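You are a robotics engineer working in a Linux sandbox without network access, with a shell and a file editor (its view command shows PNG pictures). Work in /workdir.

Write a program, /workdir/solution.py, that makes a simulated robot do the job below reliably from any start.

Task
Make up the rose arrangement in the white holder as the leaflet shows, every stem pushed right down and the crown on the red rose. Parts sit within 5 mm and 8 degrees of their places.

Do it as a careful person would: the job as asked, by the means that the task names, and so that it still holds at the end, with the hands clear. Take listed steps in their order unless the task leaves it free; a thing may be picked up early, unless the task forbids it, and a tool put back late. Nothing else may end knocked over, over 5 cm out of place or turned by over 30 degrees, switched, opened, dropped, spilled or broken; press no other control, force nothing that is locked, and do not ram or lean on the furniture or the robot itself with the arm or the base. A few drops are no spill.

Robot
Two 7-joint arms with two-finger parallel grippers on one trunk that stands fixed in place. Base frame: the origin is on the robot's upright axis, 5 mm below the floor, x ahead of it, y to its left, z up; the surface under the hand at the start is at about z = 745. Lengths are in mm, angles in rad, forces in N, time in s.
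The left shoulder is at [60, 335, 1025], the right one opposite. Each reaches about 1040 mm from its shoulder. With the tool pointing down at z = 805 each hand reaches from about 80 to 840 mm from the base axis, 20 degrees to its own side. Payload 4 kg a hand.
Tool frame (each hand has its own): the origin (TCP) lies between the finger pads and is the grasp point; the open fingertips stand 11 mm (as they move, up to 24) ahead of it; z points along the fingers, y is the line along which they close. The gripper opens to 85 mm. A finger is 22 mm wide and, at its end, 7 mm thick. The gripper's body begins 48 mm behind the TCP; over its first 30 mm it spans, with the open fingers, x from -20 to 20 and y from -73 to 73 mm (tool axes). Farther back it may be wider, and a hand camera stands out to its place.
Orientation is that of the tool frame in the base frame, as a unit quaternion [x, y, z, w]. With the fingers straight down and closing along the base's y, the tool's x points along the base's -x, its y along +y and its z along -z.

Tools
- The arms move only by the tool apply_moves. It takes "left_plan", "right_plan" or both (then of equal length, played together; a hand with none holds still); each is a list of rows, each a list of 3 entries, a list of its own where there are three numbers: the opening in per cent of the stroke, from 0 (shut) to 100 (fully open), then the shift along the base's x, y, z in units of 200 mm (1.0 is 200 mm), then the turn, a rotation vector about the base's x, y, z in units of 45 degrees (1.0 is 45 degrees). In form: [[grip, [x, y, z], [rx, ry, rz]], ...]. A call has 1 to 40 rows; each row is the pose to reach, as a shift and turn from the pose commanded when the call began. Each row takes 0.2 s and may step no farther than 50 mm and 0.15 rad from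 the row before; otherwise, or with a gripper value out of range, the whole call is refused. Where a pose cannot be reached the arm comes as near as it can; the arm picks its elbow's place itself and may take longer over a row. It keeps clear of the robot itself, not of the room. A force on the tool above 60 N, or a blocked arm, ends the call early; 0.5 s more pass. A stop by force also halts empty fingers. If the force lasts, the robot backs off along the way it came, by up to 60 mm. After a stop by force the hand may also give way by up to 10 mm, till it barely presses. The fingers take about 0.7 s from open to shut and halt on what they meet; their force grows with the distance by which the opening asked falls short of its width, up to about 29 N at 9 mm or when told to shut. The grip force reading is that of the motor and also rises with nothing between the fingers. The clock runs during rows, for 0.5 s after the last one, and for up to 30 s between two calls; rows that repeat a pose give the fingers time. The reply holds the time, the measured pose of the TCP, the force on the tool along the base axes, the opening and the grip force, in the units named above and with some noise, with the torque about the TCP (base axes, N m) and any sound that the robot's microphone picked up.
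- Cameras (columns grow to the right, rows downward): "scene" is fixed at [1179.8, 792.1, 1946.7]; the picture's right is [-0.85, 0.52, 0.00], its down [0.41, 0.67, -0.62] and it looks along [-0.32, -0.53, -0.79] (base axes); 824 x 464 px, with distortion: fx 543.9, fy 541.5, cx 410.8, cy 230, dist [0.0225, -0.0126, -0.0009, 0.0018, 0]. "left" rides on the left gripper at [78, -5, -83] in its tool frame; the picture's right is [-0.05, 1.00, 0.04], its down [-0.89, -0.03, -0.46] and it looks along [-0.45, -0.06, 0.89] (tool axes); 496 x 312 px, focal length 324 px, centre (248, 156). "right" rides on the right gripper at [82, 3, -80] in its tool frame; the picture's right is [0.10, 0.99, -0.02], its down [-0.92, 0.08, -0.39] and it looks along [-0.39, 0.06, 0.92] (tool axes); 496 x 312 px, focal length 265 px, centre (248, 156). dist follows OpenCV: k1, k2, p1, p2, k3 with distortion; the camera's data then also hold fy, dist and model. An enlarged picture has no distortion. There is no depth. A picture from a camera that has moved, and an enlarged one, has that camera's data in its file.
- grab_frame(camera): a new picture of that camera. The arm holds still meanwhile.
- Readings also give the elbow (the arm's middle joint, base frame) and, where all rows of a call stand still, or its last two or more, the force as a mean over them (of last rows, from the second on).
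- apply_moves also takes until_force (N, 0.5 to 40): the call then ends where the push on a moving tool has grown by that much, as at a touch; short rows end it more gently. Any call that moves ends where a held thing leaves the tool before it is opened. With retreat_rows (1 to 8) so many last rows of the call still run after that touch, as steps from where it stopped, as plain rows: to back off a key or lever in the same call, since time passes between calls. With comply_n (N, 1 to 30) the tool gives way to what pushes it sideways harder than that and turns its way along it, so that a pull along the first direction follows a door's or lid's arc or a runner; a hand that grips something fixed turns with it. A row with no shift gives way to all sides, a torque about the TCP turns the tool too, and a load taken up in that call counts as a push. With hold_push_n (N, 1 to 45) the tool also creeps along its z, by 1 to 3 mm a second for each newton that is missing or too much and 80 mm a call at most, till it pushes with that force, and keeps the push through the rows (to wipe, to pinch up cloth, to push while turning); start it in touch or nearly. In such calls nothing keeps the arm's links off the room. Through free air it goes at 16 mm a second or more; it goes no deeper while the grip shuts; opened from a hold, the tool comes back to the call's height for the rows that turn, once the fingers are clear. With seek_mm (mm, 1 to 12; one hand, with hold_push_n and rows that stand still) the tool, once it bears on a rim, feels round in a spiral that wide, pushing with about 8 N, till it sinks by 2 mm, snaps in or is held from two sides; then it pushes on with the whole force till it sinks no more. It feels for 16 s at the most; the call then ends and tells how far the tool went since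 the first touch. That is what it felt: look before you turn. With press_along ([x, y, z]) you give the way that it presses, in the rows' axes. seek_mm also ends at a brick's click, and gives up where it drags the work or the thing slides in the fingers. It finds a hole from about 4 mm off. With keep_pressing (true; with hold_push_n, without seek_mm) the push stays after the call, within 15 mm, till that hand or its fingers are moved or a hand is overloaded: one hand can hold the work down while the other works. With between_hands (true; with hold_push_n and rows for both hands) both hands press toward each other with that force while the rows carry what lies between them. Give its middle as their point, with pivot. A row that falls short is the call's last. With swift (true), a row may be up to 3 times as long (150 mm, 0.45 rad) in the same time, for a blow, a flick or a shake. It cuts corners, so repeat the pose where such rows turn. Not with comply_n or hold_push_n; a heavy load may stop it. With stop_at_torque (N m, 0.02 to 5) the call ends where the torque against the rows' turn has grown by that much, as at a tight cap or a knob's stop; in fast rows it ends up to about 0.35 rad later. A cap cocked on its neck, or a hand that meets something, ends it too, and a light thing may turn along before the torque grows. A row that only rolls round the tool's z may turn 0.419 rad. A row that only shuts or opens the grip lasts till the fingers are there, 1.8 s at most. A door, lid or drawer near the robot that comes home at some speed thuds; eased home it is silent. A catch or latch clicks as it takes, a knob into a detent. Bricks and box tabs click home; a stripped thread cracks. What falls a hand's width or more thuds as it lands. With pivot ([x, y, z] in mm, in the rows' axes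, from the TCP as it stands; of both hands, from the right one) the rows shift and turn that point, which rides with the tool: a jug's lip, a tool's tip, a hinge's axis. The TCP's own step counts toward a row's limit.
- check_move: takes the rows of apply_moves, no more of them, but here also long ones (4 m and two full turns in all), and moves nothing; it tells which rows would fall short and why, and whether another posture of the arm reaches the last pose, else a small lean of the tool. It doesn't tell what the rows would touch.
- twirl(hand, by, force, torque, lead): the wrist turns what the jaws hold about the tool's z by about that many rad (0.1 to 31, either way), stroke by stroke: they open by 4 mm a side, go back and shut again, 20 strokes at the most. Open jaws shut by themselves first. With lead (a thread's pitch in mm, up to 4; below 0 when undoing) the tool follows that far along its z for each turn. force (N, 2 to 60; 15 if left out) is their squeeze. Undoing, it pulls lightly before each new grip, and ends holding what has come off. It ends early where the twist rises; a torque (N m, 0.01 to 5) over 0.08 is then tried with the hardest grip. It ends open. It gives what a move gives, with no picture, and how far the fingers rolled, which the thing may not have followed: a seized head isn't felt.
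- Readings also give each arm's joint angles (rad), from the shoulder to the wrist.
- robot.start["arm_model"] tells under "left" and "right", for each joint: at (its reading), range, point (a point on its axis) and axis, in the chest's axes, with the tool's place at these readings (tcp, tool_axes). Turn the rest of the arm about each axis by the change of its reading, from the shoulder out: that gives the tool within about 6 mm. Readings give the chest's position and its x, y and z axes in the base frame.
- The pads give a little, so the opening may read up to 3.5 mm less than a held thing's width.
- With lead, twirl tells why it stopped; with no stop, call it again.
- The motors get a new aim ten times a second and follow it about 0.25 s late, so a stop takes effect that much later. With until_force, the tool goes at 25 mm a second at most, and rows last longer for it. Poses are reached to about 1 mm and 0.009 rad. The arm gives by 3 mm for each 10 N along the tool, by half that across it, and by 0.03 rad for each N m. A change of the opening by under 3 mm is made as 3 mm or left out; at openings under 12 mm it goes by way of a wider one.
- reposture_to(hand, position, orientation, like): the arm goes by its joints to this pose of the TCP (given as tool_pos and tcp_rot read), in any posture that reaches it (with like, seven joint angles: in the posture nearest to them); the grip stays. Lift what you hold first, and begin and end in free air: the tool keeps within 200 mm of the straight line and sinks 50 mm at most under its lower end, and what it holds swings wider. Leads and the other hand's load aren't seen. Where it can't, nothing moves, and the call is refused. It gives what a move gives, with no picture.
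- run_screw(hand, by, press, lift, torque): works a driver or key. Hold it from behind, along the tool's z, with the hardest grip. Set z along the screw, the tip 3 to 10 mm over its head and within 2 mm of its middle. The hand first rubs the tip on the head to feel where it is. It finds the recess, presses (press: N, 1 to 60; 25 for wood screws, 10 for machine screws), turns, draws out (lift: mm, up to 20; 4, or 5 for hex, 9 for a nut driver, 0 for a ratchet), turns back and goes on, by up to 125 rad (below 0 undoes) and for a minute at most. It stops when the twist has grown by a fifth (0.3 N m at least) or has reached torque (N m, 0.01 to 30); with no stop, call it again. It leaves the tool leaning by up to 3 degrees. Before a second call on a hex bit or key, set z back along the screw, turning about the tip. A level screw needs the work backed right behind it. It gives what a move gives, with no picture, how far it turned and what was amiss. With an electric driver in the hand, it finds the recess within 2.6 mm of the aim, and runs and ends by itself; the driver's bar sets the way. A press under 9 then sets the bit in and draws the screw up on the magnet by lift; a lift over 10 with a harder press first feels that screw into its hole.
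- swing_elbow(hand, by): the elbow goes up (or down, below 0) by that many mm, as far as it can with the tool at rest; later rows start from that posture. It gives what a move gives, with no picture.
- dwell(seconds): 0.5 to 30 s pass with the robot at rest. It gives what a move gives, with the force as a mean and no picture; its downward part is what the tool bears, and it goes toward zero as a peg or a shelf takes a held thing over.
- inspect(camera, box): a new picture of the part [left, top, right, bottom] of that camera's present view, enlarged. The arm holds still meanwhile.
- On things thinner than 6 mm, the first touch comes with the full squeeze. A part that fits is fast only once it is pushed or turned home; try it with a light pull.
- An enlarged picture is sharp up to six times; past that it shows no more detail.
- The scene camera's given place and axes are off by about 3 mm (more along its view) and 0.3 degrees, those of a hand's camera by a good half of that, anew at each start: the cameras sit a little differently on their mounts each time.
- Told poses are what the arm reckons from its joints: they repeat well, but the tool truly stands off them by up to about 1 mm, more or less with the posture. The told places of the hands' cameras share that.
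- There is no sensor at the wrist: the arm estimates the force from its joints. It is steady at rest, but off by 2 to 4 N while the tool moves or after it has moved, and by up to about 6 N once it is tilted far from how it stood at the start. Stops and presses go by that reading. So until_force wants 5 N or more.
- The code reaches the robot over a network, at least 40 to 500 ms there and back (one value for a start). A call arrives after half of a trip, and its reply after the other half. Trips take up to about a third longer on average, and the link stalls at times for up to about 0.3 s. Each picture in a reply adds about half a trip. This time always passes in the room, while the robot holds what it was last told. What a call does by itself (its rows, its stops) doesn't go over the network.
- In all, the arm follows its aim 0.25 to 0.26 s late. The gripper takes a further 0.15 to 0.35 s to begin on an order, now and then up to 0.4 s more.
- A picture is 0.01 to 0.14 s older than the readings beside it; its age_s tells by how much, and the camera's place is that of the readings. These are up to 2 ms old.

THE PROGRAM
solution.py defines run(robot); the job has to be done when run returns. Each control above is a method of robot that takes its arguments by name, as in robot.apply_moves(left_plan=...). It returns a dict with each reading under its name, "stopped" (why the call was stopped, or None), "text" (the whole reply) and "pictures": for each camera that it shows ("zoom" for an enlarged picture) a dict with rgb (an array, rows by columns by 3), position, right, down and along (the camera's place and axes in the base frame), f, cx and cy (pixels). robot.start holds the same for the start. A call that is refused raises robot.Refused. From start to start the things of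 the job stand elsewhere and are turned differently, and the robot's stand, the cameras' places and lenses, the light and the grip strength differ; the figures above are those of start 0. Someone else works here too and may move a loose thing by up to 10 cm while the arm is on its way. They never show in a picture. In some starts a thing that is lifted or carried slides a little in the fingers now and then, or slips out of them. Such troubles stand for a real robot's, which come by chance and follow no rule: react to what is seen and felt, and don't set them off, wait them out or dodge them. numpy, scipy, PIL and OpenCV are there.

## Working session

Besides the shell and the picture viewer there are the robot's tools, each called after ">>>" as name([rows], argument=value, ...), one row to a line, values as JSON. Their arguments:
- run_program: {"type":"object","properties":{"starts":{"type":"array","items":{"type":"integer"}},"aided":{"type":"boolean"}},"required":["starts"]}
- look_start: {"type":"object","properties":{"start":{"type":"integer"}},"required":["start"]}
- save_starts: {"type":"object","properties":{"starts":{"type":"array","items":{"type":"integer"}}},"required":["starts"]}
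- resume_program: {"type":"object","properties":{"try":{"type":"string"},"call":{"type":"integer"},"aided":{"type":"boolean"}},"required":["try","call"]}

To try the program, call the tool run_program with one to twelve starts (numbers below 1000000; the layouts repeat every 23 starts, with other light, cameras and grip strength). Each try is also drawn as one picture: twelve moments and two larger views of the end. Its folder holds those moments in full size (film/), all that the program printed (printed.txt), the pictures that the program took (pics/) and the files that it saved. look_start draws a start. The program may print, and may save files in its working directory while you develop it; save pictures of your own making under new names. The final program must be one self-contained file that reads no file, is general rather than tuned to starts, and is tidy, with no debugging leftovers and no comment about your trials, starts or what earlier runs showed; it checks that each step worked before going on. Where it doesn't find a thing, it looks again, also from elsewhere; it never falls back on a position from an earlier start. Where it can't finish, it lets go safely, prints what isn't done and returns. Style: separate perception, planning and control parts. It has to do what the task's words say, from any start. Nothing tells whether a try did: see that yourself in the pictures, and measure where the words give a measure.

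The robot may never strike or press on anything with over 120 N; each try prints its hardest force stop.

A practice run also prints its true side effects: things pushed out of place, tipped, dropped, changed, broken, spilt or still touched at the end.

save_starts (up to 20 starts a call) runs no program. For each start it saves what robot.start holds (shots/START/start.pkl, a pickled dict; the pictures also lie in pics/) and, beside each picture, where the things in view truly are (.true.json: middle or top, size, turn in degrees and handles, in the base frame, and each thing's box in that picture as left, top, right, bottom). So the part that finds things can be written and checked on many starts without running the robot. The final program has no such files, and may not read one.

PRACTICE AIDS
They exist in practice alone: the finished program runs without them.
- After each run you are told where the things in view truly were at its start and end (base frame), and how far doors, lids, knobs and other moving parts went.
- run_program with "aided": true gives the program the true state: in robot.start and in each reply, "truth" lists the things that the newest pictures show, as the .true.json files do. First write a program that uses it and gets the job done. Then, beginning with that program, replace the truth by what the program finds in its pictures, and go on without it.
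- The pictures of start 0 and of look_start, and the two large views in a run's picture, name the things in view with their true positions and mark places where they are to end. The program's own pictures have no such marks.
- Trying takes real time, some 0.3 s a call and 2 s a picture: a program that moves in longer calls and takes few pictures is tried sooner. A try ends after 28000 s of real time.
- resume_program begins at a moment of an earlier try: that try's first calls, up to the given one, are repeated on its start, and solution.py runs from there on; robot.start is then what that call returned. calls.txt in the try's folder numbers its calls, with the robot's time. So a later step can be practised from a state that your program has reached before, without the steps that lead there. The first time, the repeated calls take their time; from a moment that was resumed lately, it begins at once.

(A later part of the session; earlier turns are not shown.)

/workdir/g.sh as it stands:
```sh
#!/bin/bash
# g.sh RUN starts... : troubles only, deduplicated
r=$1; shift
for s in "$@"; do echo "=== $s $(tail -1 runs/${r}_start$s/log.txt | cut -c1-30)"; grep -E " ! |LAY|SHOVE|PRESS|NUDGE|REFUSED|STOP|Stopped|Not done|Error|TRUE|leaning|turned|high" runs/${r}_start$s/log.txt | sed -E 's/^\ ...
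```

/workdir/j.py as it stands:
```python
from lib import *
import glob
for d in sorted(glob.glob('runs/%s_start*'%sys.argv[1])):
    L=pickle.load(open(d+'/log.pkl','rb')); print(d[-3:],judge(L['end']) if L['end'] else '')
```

>>> run_program(starts=[64,65,66,68], aided=true)

```text
start 64: the program ran to its end; ended at 1484 s after 731 calls; force stops 0; side effects: none; picture: runs/020_start64/film.png
truly, at the start (base frame, mm): flower holder middle [675.0, -97.0, 795.0], turned 156.0 degrees; pleated frill middle [877.0, 139.0, 777.0], turned 112.0 degrees; cream stem rose middle [408.0, -107.0, 766.0], turned -31.0 degrees; cream stem rose middle [325.0, -181.0, 766.0], turned 153.0 degrees; cream stem rose middle [517.0, -188.0, 795.0], turned 140.0 degrees; cream stem rose middle [466.0, -244.0, 795.0], turned -173.0 degrees; cream stem rose middle [542.0, -262.0, 795.0], turned -79.0 degrees; cream stem rose middle [403.0, -384.0, 766.0], turned -17.0 degrees; red stem rose middle [305.0, -289.0, 766.0], turned 45.0 degrees; butterfly pick middle [612.0, -272.0, 820.0], turned -134.0 degrees; butterfly pick middle [561.0, -331.0, 819.0], turned -134.0 degrees; butterfly pick middle [512.0, -382.0, 819.0], turned -134.0 degrees; little crown middle [578.0, 48.0, 753.0], turned 48.0 degrees; stem block middle [485.0, -259.0, 762.0], turned -134.0 degrees
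truly, at the end (base frame, mm): flower holder middle [675.0, -97.0, 795.0], turned 156.0 degrees; pleated frill middle [675.0, -98.0, 852.0], turned 91.0 degrees; cream stem rose middle [726.0, -118.0, 849.0], turned 132.0 degrees; cream stem rose middle [720.0, -65.0, 849.0], turned 113.0 degrees; cream stem rose middle [668.0, -41.0, 849.0], turned 170.0 degrees; cream stem rose middle [625.0, -74.0, 849.0], turned -73.0 degrees; cream stem rose middle [682.0, -153.0, 849.0], turned -38.0 degrees; cream stem rose middle [630.0, -130.0, 849.0], turned -177.0 degrees; red stem rose middle [676.0, -97.0, 862.0], turned 55.0 degrees; butterfly pick middle [647.0, -160.0, 873.0], turned -26.0 degrees; butterfly pick middle [743.0, -89.0, 873.0], turned -84.0 degrees; butterfly pick middle [635.0, -41.0, 873.0], turned 36.0 degrees; little crown middle [676.0, -97.0, 919.0], turned -159.0 degrees
The arrangement is complete.

start 65: the program ran to its end; ended at 1774 s after 981 calls; force stops 0; side effects: none; picture: runs/020_start65/film.png
truly, at the start (base frame, mm): flower holder middle [656.0, 94.0, 790.0], turned -108.0 degrees; pleated frill middle [647.0, 434.0, 773.0], turned -65.0 degrees; cream stem rose middle [432.0, 90.0, 762.0], turned 86.0 degrees; cream stem rose middle [476.0, -116.0, 781.0], turned -14.0 degrees; cream stem rose middle [601.0, -64.0, 791.0], turned 161.0 degrees; cream stem rose middle [573.0, -134.0, 791.0], turned -152.0 degrees; cream stem rose middle [647.0, -122.0, 791.0], turned -58.0 degrees; cream stem rose middle [618.0, -192.0, 791.0], turned -11.0 degrees; red stem rose middle [548.0, -199.0, 803.0], turned -112.0 degrees; butterfly pick middle [715.0, -109.0, 815.0], turned -113.0 degrees; butterfly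 pick middle [687.0, -174.0, 815.0], turned -113.0 degrees; butterfly pick middle [660.0, -239.0, 815.0], turned -113.0 degrees; little crown middle [508.0, 149.0, 749.0], turned 53.0 degrees; stem block middle [596.0, -141.0, 758.0], turned -113.0 degrees
truly, at the end (base frame, mm): flower holder middle [656.0, 94.0, 790.0], turned -108.0 degrees; pleated frill middle [656.0, 92.0, 847.0], turned -99.0 degrees; cream stem rose middle [601.0, 82.0, 844.0], turned 17.0 degrees; cream stem rose middle [692.0, 53.0, 844.0], turned -9.0 degrees; cream stem rose middle [639.0, 40.0, 844.0], turned -164.0 degrees; cream stem rose middle [674.0, 146.0, 844.0], turned -107.0 degrees; cream stem rose middle [618.0, 136.0, 844.0], turned -3.0 degrees; cream stem rose middle [711.0, 105.0, 844.0], turned 50.0 degrees; red stem rose middle [657.0, 94.0, 857.0], turned -77.0 degrees; butterfly pick middle [719.0, 74.0, 868.0], turned -110.0 degrees; butterfly pick middle [604.0, 50.0, 868.0], turned 132.0 degrees; butterfly pick middle [642.0, 161.0, 868.0], turned 10.0 degrees; little crown middle [657.0, 95.0, 913.0], turned -94.0 degrees
The arrangement is complete.

start 66: the program ran to its end; ended at 1503 s after 750 calls; force stops 0; side effects: none; picture: runs/020_start66/film.png
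truly, at the start (base frame, mm): flower holder middle [650.0, 92.0, 782.0], turned 47.0 degrees; pleated frill middle [833.0, 394.0, 765.0], turned 126.0 degrees; cream stem rose middle [481.0, 102.0, 754.0], turned 153.0 degrees; cream stem rose middle [365.0, -55.0, 754.0], turned -38.0 degrees; cream stem rose middle [559.0, -34.0, 783.0], turned 115.0 degrees; cream stem rose middle [523.0, -93.0, 783.0], turned -159.0 degrees; cream stem rose middle [599.0, -94.0, 783.0], turned -49.0 degrees; cream stem rose middle [562.0, -156.0, 783.0], turned -19.0 degrees; red stem rose middle [418.0, -204.0, 754.0], turned 35.0 degrees; butterfly pick middle [667.0, -97.0, 806.0], turned -120.0 degrees; butterfly pick middle [632.0, -157.0, 806.0], turned -120.0 degrees; butterfly pick middle [597.0, -218.0, 806.0], turned -120.0 degrees; little crown middle [756.0, 264.0, 742.0], turned -41.0 degrees; stem block middle [544.0, -106.0, 750.0], turned -120.0 degrees
truly, at the end (base frame, mm): flower holder middle [650.0, 92.0, 782.0], turned 47.0 degrees; pleated frill middle [650.0, 91.0, 838.0], turned 85.0 degrees; cream stem rose middle [597.0, 103.0, 835.0], turned -179.0 degrees; cream stem rose middle [701.0, 78.0, 835.0], turned 139.0 degrees; cream stem rose middle [686.0, 132.0, 835.0], turned 132.0 degrees; cream stem rose middle [635.0, 143.0, 835.0], turned -132.0 degrees; cream stem rose middle [665.0, 38.0, 835.0], turned -33.0 degrees; cream stem rose middle [611.0, 53.0, 835.0], turned 19.0 degrees; red stem rose middle [648.0, 92.0, 847.0], turned 79.0 degrees; butterfly pick middle [638.0, 31.0, 859.0], turned -8.0 degrees; butterfly pick middle [599.0, 142.0, 858.0], turned -132.0 degrees; butterfly pick middle [714.0, 111.0, 858.0], turned -73.0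 degrees; little crown middle [649.0, 92.0, 903.0], turned 1.0 degrees
The arrangement is complete.

start 68: the program ran to its end; ended at 1474 s after 746 calls; force stops 0; side effects: none; picture: runs/020_start68/film.png
truly, at the start (base frame, mm): flower holder middle [553.0, 168.0, 797.0], turned 160.0 degrees; pleated frill middle [590.0, 454.0, 781.0], turned 128.0 degrees; cream stem rose middle [428.0, 98.0, 769.0], turned 137.0 degrees; cream stem rose middle [430.0, -157.0, 770.0], turned 102.0 degrees; cream stem rose middle [609.0, 18.0, 797.0], turned 171.0 degrees; cream stem rose middle [620.0, -54.0, 797.0], turned -120.0 degrees; cream stem rose middle [678.0, -9.0, 797.0], turned -31.0 degrees; cream stem rose middle [686.0, -77.0, 797.0], turned 20.0 degrees; red stem rose middle [663.0, -230.0, 769.0], turned -19.0 degrees; butterfly pick middle [725.0, 34.0, 820.0], turned -82.0 degrees; butterfly pick middle [733.0, -33.0, 820.0], turned -82.0 degrees; butterfly pick middle [742.0, -98.0, 820.0], turned -82.0 degrees; little crown middle [394.0, 182.0, 758.0], turned 148.0 degrees; stem block middle [642.0, -49.0, 767.0], turned -82.0 degrees
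truly, at the end (base frame, mm): flower holder middle [553.0, 169.0, 797.0], turned 160.0 degrees; pleated frill middle [554.0, 167.0, 850.0], turned 89.0 degrees; cream stem rose middle [544.0, 220.0, 848.0], turned 128.0 degrees; cream stem rose middle [564.0, 117.0, 848.0], turned 148.0 degrees; cream stem rose middle [601.0, 150.0, 848.0], turned -166.0 degrees; cream stem rose middle [594.0, 201.0, 848.0], turned -108.0 degrees; cream stem rose middle [512.0, 135.0, 848.0], turned -19.0 degrees; cream stem rose middle [504.0, 186.0, 848.0], turned 112.0 degrees; red stem rose middle [553.0, 171.0, 860.0], turned 158.0 degrees; butterfly pick middle [616.0, 179.0, 870.0], turned -80.0 degrees; butterfly pick middle [512.0, 217.0, 870.0], turned -140.0 degrees; butterfly pick middle [532.0, 108.0, 870.0], turned -20.0 degrees; little crown middle [543.0, 141.0, 892.0], turned 157.0 degrees
Not done: 1 x crown not placed.
```

```bash
cd /workdir && sed -i 's/|TRUE"/|TRUE|leaning|turned|high"/' g.sh; ./g.sh 020 64 65 66 68| head -50; python3 j.py 020
```

```text
=== 64 [1381|1483|c730|p175] END
c271 p66 LAY [ 405.1 -362.6  782.4]
c490 p114 ! NoWay the butterfly lies a little otherwise
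c532 p122 CHECK butterfly 9 True but^(737,-92,924 t2|65/62) leaning flaws -0.3 6.4 6.5 ERR [ 0.7  2.7 -0.1] tilt 3.0/4 yaw 0 | seat ERR [3.7 4.9 0.1] 
c535 p124 CHECK butterfly 9 True but^(737,-93,924 t2|80/67) leaning flaws -0.2 6.3 6.9 ERR [ 0.9  2.6 -0. ] tilt 3.0/4 yaw -0 | seat ERR [3.7 4.9 0.1]
c657 p153 CHECK crown crown True cro^(669,-94,918 t2|89/86) leaning flaws 0.1 5.5 2.8 ERR [-0.7  0.3  0. ] tilt 2.8/3 | seat ERR [ 4.5 -1.3 -0.1] tilt
c660 p155 CHECK crown crown True cro^(669,-94,918 t2|88/86) leaning flaws 0.2 5.6 2.2 ERR [-0.8  0.3  0.1] tilt 2.2/3 | seat ERR [ 4.5 -1.3 -0.1] tilt
c692 p164 CHECK crown crown True cro^(669,-93,918 t2|90/84) leaning flaws 0.3 5.8 2.9 ERR [-0.5 -0.3  0.1] tilt 2.9/3 | seat ERR [ 4.5 -3.3 -0.1] tilt
c695 p166 CHECK crown crown True cro^(669,-93,918 t2|90/84) leaning flaws 0.3 5.8 2.7 ERR [-0.5 -0.3  0.2] tilt 2.7/3 | seat ERR [ 4.5 -3.3 -0.1] tilt
=== 65 [1640|1773|c980|p239] END
c283 p72 LAY [655.1 319.3 771.8]
c458 p109 CHECK butterfly 9 True but^(714,69,918 t2|73/71) leaning flaws -0.2 5.8 2.8 ERR [-0.6  3.5 -0. ] tilt 2.7/4 yaw -1 | seat ERR [2.  5.7 0.1] 
c461 p111 CHECK butterfly 9 True but^(714,69,918 t2|74/69) leaning flaws -0.5 5.7 2.7 ERR [-0.4  3.5 -0.3] tilt 2.7/4 yaw -1 | seat ERR [2.  5.7 0.1] 
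c570 p135 CHECK butterfly 9 True but^(711,75,919 t3|72/63) leaning flaws 0.3 7.3 3.6 ERR [-1.1  2.9  0.5] tilt 3.4/4 yaw -1 | seat ERR [3.  1.7 0.1] t
c573 p137 CHECK butterfly 9 True but^(711,74,918 t3|68/63) leaning flaws -0.0 7.6 3.6 ERR [-1.4  2.1  0.2] tilt 3.5/4 yaw -1 | seat ERR [3.  1.7 0.1] 
c656 p156 CHECK butterfly 7 True but^(640,166,918 t2|82/78) leaning flaws -0.5 5.4 3.2 ERR [-0.6 -1.4 -0.4] tilt 2.6/3 yaw 1 | seat ERR [-0.1 -4.5  0.
c659 p158 CHECK butterfly 7 True but^(640,167,918 t2|76/76) leaning flaws -0.2 5.7 2.7 ERR [-0.6 -1.2 -0.1] tilt 2.7/3 yaw -1 | seat ERR [-0.1 -4.5  0
c662 p160 CHECK butterfly 7 True but^(639,167,918 t3|77/74) leaning flaws -0.7 6.6 3.3 ERR [-1.  -0.8 -0.5] tilt 3.2/3 yaw -0 | seat ERR [-0.1 -4.5  0
c710 p171 ! NoWay the butterfly lies a little otherwise
c714 p172 ! NoWay the butterfly lies a little otherwise
c744 p179 CHECK butterfly 7 True but^(637,156,918 t2|76/68) leaning flaws -0.5 5.7 3.6 ERR [ 0.9  1.9 -0.4] tilt 2.7/3 yaw -1 | seat ERR [2.9 4.5 0.1]
c747 p181 CHECK butterfly 7 True but^(637,156,918 t2|82/77) leaning flaws -0.5 5.7 3.8 ERR [ 0.9  1.9 -0.4] tilt 2.7/3 yaw -1 | seat ERR [2.9 4.5 0.1]
c874 p211 CHECK crown crown True cro^(648,94,913 t2|88/76) leaning flaws 0.3 5.7 2.8 ERR [-1.1  0.7  0.6] tilt 2.8/3 | seat ERR [4.6 1.  0.3] tilt 0.0
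c877 p213 CHECK crown crown True cro^(648,94,913 t2|90/84) leaning flaws 0.4 5.7 2.7 ERR [-1.1  0.7  0.7] tilt 2.7/3 | seat ERR [4.6 1.  0.3] tilt 0.0
c889 p216 LAY [699.9 319.6 768.2]
=== 66 [1372|1502|c749|p187] END
c67 p24 ! NoWay there is no clear way for the left arm
c247 p63 LAY [380.1 -48.1 763.2]
c451 p109 ! NoWay the butterfly lies a little otherwise
c457 p110 ! NoWay the butterfly lies a little otherwise
c462 p111 ! NoWay the butterfly lies a little otherwise
c534 p132 CHECK butterfly 8 True but^(636,31,907 t2|73/66) leaning flaws -0.5 5.9 2.9 ERR [-0.7 -2.8 -0.9] tilt 2.9/3 yaw -2 | seat ERR [-1.6 -6.  -0.
c537 p134 CHECK butterfly 8 True but^(636,31,907 t2|65/44) leaning flaws -0.5 5.7 2.8 ERR [-0.5 -3.  -0.9] tilt 2.7/3 yaw -0 | seat ERR [-1.6 -6.  -0.
c540 p136 CHECK butterfly 8 True but^(636,31,907 t2|80/67) leaning flaws -0.7 6.1 3.0 ERR [-0.4 -2.8 -1. ] tilt 3.0/3 yaw -1 | seat ERR [-1.6 -6.  -0.
c632 p157 CHECK butterfly 8 True but^(629,20,907 t3|65/58) leaning flaws -0.3 7.7 3.7 ERR [ 1.6  0.5 -0.7] tilt 3.7/4 yaw -0 | seat ERR [ 4.4  4.  -0.
c635 p159 CHECK butterfly 8 True but^(629,20,907 t3|70/57) leaning flaws -0.6 7.5 3.6 ERR [ 1.7  0.6 -1. ] tilt 3.6/4 yaw -1 | seat ERR [ 4.4  4.  -0.
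=== 68 [1403|1474|c745|p232] END
c265 p67 LAY [637.8 366.6 784.5]
c308 p75 REFUSED reposture_to it found no way there; nothing moved
c439 p104 REFUSED reposture_to it found no way there; nothing moved
c514 p125 ! Trouble the crown isn't seen in its place
c542 p139 ! Trouble no crown is to be seen
c574 p153 ! Trouble no crown is to be seen
c606 p167 ! Trouble no crown is to be seen
c651 p190 SHOVE None
c651 p190 ! Trouble there is no way to take a crown
t64 fri1.0/0 cre1.8/0 cre1.0/2 cre1.2/0 cre1.2/2 cre1.2/3 cre0.4/0 red1.0/0 but0.2/1y-2 but1.0/1y0 but0.6/0y0 cro1.0/0
t65 fri2.0/0 cre1.3/3 cre0.9/0 cre1.7/4 cre1.1/3 cre1.6/3 cre1.2/3 red1.0/0 but1.8/1y-2 but2.1/0y0 but0.7/0y-2 cro1.4/0
t66 fri1.0/0 cre1.2/3 cre2.6/3 cre1.0/3 cre1.2/2 cre2.4/3 cre2.2/0 red2.1/0 but5.1/3y5 but5.0/3y1 but0.7/1y0 cro1.0/0
t68 fri2.3/0 cre0.3/0 cre2.1/3 cre1.5/2 cre1.8/3 cre1.2/3 cre0.8/0 red2.0/4 but1.3/0y0 but1.3/0y0 but1.2/0y0 cro36.5/75
```

```bash
cd /workdir && cp -r src src_bak4 && wc -l src/*.py && cat mk.sh && ls
```

```text
   133 src/00_head.py
    67 src/04_solids.py
   113 src/10_view.py
    63 src/12_fit.py
   105 src/14_holder.py
   235 src/16_kinds.py
   251 src/18_find.py
   212 src/20_scene.py
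   126 src/40_kin.py
    73 src/44_route.py
    84 src/46_viewpoints.py
   314 src/48_grasps.py
   129 src/60_arm.py
    30 src/62_cameras.py
   162 src/64_lookout.py
   227 src/65_handling.py
    94 src/66_florist.py
  2418 total
#!/bin/bash
cd /workdir; if [ "$1" = final ]; then cat src/*.py > solution.py; else cat src/*.py exp/rec.py $1 > solution.py; fi; python3 -c "import solution" && wc -l solution.py
a.py
dev.py
e.py
exp
g.sh
hm.py
j.py
l.sh
lib.py
lint.py
mk.sh
mkscenes.py
mont.py
pics
pics.sh
runs
scenes
shots
solution.py
src
src_bak1
src_bak2
src_bak3
src_bak4
st.py
start0
sub.py
sv.py
t.py
t2.py
t_check.py
t_crown.py
t_find.py
t_held.py
t_kin.py
t_moved.py
t_plan.py
t_review.py
t_route.py
tab.py
tr.py
v.py
viz
```

```bash
cd /workdir && cat src/65_handling.py
```

```text
# ---------------------------------------------------------------- Control: handling a part

class Handler:
    """Takes, seats, corrects and puts aside single parts. Its arm is the one that worked last."""

    def __init__(self, lookout):
        self.lookout, self.scene, self.cameras = lookout, lookout.scene, lookout.cameras
        self.planner = Planner(self.scene, {hand: arm.kinematics for hand, arm in lookout.arms.items()})
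        self.arm, self.doubted = lookout.arms[lookout.nearer(self.scene.foot)], []

    hand_costs = property(lambda self: {hand: 0.7 * (hand != self.arm.hand) for hand in HANDS})

    @contextmanager
    def _trying(self, hand, tool):
        """Marks a tool pose as one to shun if the work at it goes wrong; goes on if it was only out of reach."""
        self.arm, failed = self.lookout.arms[hand], self.planner.failed[hand]
        try:
            yield self.arm
        except Trouble as trouble:
            failed.append(tool)
            if not isinstance(trouble, NoWay) or len(failed) % 6 == 0:
                raise

    def _close_up(self, camera, kind, pose):
        return self.cameras.close_up(camera, pose.place([(0, 0, 0), (0, 0, kind.middle)]), kind.radius + 25)

    def _confirm(self, thing):
        """Looks once more at a part and tells whether it is there. An unseen one is given up, unless it had been found anew."""
        views = []
        for camera in (self.arm.hand, "scene"):
            views.append(self._close_up(camera, thing.kind, thing.pose))
            found, clarity = find_again(thing, views)
            if clarity > 0.3:
                thing.pose = found.pose
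                return True
        if not any(norm(thing.middle - place) < 6 for place in self.doubted):
            self.doubted.append(thing.middle)
            self.scene.forget(thing)
            raise Trouble(f"the {thing.kind.name} isn't seen where it was")
        return False

    def _reach_for(self, pick):
        """Brings the open fingers to a part; tells whether it was seen there on the way."""
        arm, thing, tool = self.arm, pick.thing, pick.tool
        self.lookout.park(other(arm.hand))
        arm.grip(pick.grip.opening)
        self.lookout.travel(arm.hand, tool.shifted(-APPROACH * tool.z), pick.posture)
        planned, seen = thing.pose, self._confirm(thing)
        height = np.clip(planned.local(tool.point(0, 0, 10))[2], 0, thing.kind.length)
        shift = thing.pose.point(0, 0, height) - planned.point(0, 0, height)
        if norm(shift) > 5 or thing.kind is self.scene.butterfly and abs(planned.y @ thing.pose.y) < 0.97:
            raise NoWay(f"the {thing.kind.name} lies a little otherwise")
        tool = tool.shifted(across(shift, UP))
        arm.line(tool.shifted(-0.7 * APPROACH * tool.z))
        short = arm.push(tool, 4, 8)
        self.scene.forget(thing)
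        if short > 4:
            arm.let_go(pick.grip.opening)
            raise Trouble(f"the fingers didn't get to the {thing.kind.name}")
        if pick.grip.feel:
            arm.push(tool.shifted(pick.grip.feel * tool.z), 0.8, 5)
        return seen

    def _grasp(self, pick):
        arm, thing, grip = self.arm, pick.thing, pick.grip
        seen = self._reach_for(pick)
        arm.grip(0)
        if not 0.3 * grip.width < arm.width < grip.width + 5:
            arm.let_go(grip.opening)
            if not seen:
                self.scene.phantoms.append(thing)
            raise Trouble(f"the grasp on the {thing.kind.name} failed")
        arm.load = Load(thing.kind, grip, thing.pose.inverse() @ arm.pose)

    def take(self, things):
        """Takes and lifts one of the things, or else shoves one into the open. Gives the pick if the hand holds a part."""
        pick = self.planner.pick(things, self.hand_costs)
        if pick is None:
            return self._shove(things)
        with self._trying(pick.hand, pick.tool) as arm:
            self._grasp(pick)
            arm.line(arm.pose.shifted(pick.rise), 8)
            return pick

    def _shove(self, things):
        pick = self.planner.shove(things, self.hand_costs)
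        if pick is None:
            for thing in things:
                self.scene.forget(thing)
            raise Trouble(f"there is no way to take a {things[0].kind.name}")
        with self._trying(pick.hand, pick.tool) as arm:
            if not self._reach_for(pick):
                self.scene.phantoms.append(pick.thing)
            arm.push(arm.pose.shifted(pick.rise), 4, 8)
            arm.line(arm.pose.shifted(-3 * unit(pick.rise)))
            arm.let_go(pick.grip.opening)
            self.lookout.survey(pick.thing.middle + pick.rise)

    def _measure(self, put, thorough):
        """Finds how the part sits in the hand, with the other hand's camera too if two pictures leave a doubt."""
        arm, load, helper = self.arm, self.arm.load, other(self.arm.hand)
        mount = self.cameras.mounts[arm.hand]
        self.lookout.travel(arm.hand, *self.planner.station(arm.hand, arm.pose, put, load, arm.balls, mount, self.cameras.eye))
        if thorough:
            self.lookout.track_holder(helper)
        pads = arm.pose.shifted((fingertip_reach(arm.width) - 10) * arm.pose.z)
        views = [self._close_up(camera, load.kind, arm.part) for camera in (arm.hand, "scene")]
        pose, sure = find_held(views, load.kind, pads, arm.part)
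        clearest = views[support(load.kind.match, views, pose[None]).argmax()]
        for look in range(2):
            if sure and look >= thorough:
                break
            target = pose.point(0, 0, 0.3 * load.kind.length)
            blockers = self.scene.solids() + [solid for solid in arm.kinematics.solids(arm.joints, 5) if solid.distance(target) > 10]
            if self.lookout.aim(helper, target, *side_views(target, clearest.pose.p, blockers, self.scene.solids())):
                clearest = self._close_up(helper, load.kind, arm.part)
                views.append(clearest)
                pose, sure = find_held(views, load.kind, pads, arm.part)
        self.lookout.park(helper)
        load.hold = pose.inverse() @ arm.pose

    def seat(self, in_block=False):
        """Puts the held part into a place of the arrangement, or into the block; tells whether it could."""
        def plan():
            return self.planner.seat(self.arm.hand, self.arm.joints, self.arm.load, in_block)

        for attempt in range(4):
            put = plan()
            if put is None:
                break
            with self._trying(self.arm.hand, put.tool):
                self._measure(put, attempt > 0)
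                put = plan()
                if put and self._insert(put, attempt > 0):
                    return True
        return False

    def _insert(self, put, holder_is_sure):
        """Lowers the part into its place and lets go; tells whether it went in."""
        arm, scene, place = self.arm, self.scene, put.place
        mouth, tool_in_seat = scene.mouth(place), scene.seat(place).inverse() @ put.tool.shifted(-put.short * UP)
        hover = put.tool.shifted(mouth + (18 - put.short) * UP)
        self.lookout.travel(arm.hand, hover, put.posture)
        misses = [0 * UP]
        if isinstance(place, tuple):
            misses += list(2.3 * heading(circle(6)))
        elif not scene.track_holder([self.cameras.whole(arm.hand), self.cameras.close_up("scene", scene.holder.top, 150)]):
            misses *= holder_is_sure
        home = scene.seat(place) @ tool_in_seat
        for miss in misses if norm(across(home.p + mouth - hover.p, UP)) < 6 else []:
            for height in (8, 6):
                arm.line(home.shifted(mouth + miss + height * UP), 5)
            arm.push(home.shifted(across(mouth, UP) + miss + (put.short or -2.5) * UP), 2, 7)
            if arm.pose.p[2] - home.p[2] < 0.65 * mouth[2]:
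                self._release(place, home)
                return True
            arm.line(arm.pose.shifted(10 * UP), 5)
        return False

    def _release(self, place, home):
        """Lets go of a part that is in its place."""
        arm, load = self.arm, self.arm.load
        if place == "crown":
            shifts = crown_shifts(across(self.scene.mouth(place), UP))
            lift = max(2.5, arm.pose.p[2] - home.p[2] + 1) * UP
            arm.through([home.shifted(lift + shift) for shift in shifts], 0.8)
            arm.push(home.shifted(shifts[-1] + DROP * UP), 0.7, 7)
        self.scene.book(Thing(load.kind, home @ load.hold.inverse()), place)
        arm.let_go(load.grip.release)

    def _poke(self, thing, spot, bearings, stroke):
        """Brings the shut fingertips to a spot by a seated part, and makes a slow stroke from there."""
        for hand in (self.arm.hand, other(self.arm.hand)):
            put = self.planner.poke(hand, self.lookout.arms[hand].joints, spot, bearings)
            if put:
                self.scene.forget(thing)
                with self._trying(hand, put.tool) as arm:
                    self.lookout.park(other(hand))
                    arm.grip(0)
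                    over = put.tool.shifted(-0.6 * APPROACH * put.tool.z)
                    self.lookout.travel(hand, over, put.posture)
                    if arm.push(put.tool, 4, 8) < 3:
                        arm.push(put.tool.shifted(stroke), 0.7, 10)
                    arm.through([put.tool, over], 4)
                    return

    def press(self, place):
        """Pushes a stem right down."""
        thing = self.scene.seated[place]
        high = self.scene.offset(place, 0)[2]
        self._poke(thing, thing.pose.point(0, 0, thing.kind.length + 8), circle(12), -(high + 11) * UP)

    def tip_back(self, place):
        """Nudges a part that leans far to one side over to the other, with the back of a finger."""
        thing = self.scene.seated[place]
        off = across(self.scene.offset(place, thing.kind.middle), UP)
        spot = thing.middle + (thing.kind.radius + FINGER + 5) * unit(off)
        self._poke(thing, spot, bearing(off) + circle(2), -off - 7 * unit(off))

    def put_aside(self):
        """Frees the hand: stands a butterfly in the block, or lays a part on the table."""
        load = self.arm.load
        if load.kind is self.scene.butterfly and self.seat(in_block=True):
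            return
        for _ in range(4):
            put = self.planner.lay_down(self.arm.hand, self.arm.joints, load)
            if put:
                with self._trying(self.arm.hand, put.tool) as arm:
                    self.lookout.travel(arm.hand, put.tool.shifted(25 * UP), put.posture)
                    arm.push(put.tool.shifted(-3 * UP), 2, 6)
                    arm.let_go(load.grip.opening)
                    return
        raise Trouble(f"there is no place to lay the {load.kind.name} down")

    def set_down(self):
        """Lowers the held part, as it is, on to the nearest free spot of the table."""
        arm, scene, load = self.arm, self.scene, self.arm.load
        spots = grid_around(scene.foot, scene.EXTENT, 30)
        shifts = spots - arm.part.point(0, 0, load.kind.length / 2)
        merit = np.minimum(scene.room(spots), 150) + np.minimum(scene.over_table(spots), 60) - 0.1 * norm(shifts)
        gap = clearance(arm.pose, arm.balls, [], scene.table, np.inf)
        low = arm.pose.shifted(across(shifts[merit.argmax()], UP) - gap * UP)
        self.lookout.travel(arm.hand, low.shifted(40 * UP), arm.joints)
        arm.push(low, 2, 6)
        arm.let_go(load.grip.opening)
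```

```bash
cd /workdir && cat src/66_florist.py
```

```text
# ---------------------------------------------------------------- Control: the job

class Florist:
    """Fills the places of the arrangement in the leaflet's order, and checks each before it goes on."""

    STEPS, PATIENCE, CORRECTIONS = 150, 9, 4  # the most steps, setbacks, and corrections of one part

    def __init__(self, lookout):
        self.lookout, self.scene, self.handler = lookout, lookout.scene, Handler(lookout)
        self.corrections, self.reviewed = Counter(), False

    def arrange(self):
        """Works till all is seated. After a setback it frees its hand and takes stock anew."""
        scene, steps = self.scene, iter(range(self.STEPS))
        for setbacks in range(self.PATIENCE):
            try:
                if setbacks:
                    self._recover()
                for _ in steps:
                    if scene.unchecked:
                        self._check(scene.unchecked[0])
                    elif scene.next_kind() is scene.crown and not self.reviewed:
                        self.reviewed = True
                        self.lookout.review(self.handler.arm.hand, Holder.OUTER)
                    elif scene.next_kind():
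                        self._transfer(scene.next_kind())
                return
            except Trouble as trouble:
                print(f"Setback: {trouble}.")
        self._free_hand()

    def _transfer(self, kind):
        """Takes a part of that kind and seats it, or puts it where it can be taken better."""
        scene = self.scene
        if not scene.spares(kind):
            raise Trouble(f"no {kind.name} is to be seen")
        self.reviewed &= kind is scene.crown
        pick = self.handler.take(scene.spares(kind))
        if pick and kind is scene.crown:
            self.lookout.examine(pick.hand, scene.red, Holder.CENTRE[0])
        if pick and not (pick.direct and self.handler.seat()):
            self.handler.put_aside()
            self.lookout.survey(self.handler.arm.pose.p)

    def _check(self, place):
        """Looks whether a part sits well in its place, and corrects it if it doesn't."""
        scene, kind = self.scene, self.scene.seated[place].kind
        if not self.lookout.examine(self.handler.arm.hand, kind, place):
            scene.unseat(place)
            raise Trouble(f"the {kind.name} isn't seen in its place")
        flaw = scene.flaw(place)
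        if flaw and self.corrections[place] < self.CORRECTIONS:
            self.corrections[place] += 1
            if isinstance(kind, Rose):
                self.handler.press(place)
            elif kind is scene.crown and flaw == "leaning" and norm(scene.offset(place, kind.middle)) > 0.6 * Rose.SWAY:
                self.handler.tip_back(place)
            else:
                scene.admit([scene.unseat(place)])

    def _free_hand(self):
        if self.handler.arm.load:
            with suppress(Trouble):
                self.handler.put_aside()
        if self.handler.arm.load:
            self.handler.set_down()

    def _recover(self):
        """Finds the holder and the loose parts anew. A part that is nowhere about may have dropped into its place."""
        scene, lookout, arm = self.scene, self.lookout, self.handler.arm
        self._free_hand()
        focus, kind = arm.pose.p, scene.next_kind()
        lookout.track_holder(arm.hand)
        if kind:
            lookout.survey(focus)
            for place in scene.open_places(kind):
                if scene.lacking(kind) and lookout.examine(arm.hand, kind, place, looks=1):
                    scene.forget(scene.seated[place])


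def run(robot):
    lookout = Lookout(robot)
    try:
        lookout.find_holder()
        Florist(lookout).arrange()
    except Trouble as trouble:
        print(f"Stopped: {trouble}.")
    for hand in HANDS:
        with suppress(Trouble):
            lookout.park(hand)
    shortfalls = lookout.scene.shortfalls() if lookout.scene else ["everything"]
    print(f"Not done: {'; '.join(shortfalls)}." if shortfalls else "The arrangement is complete.")
```

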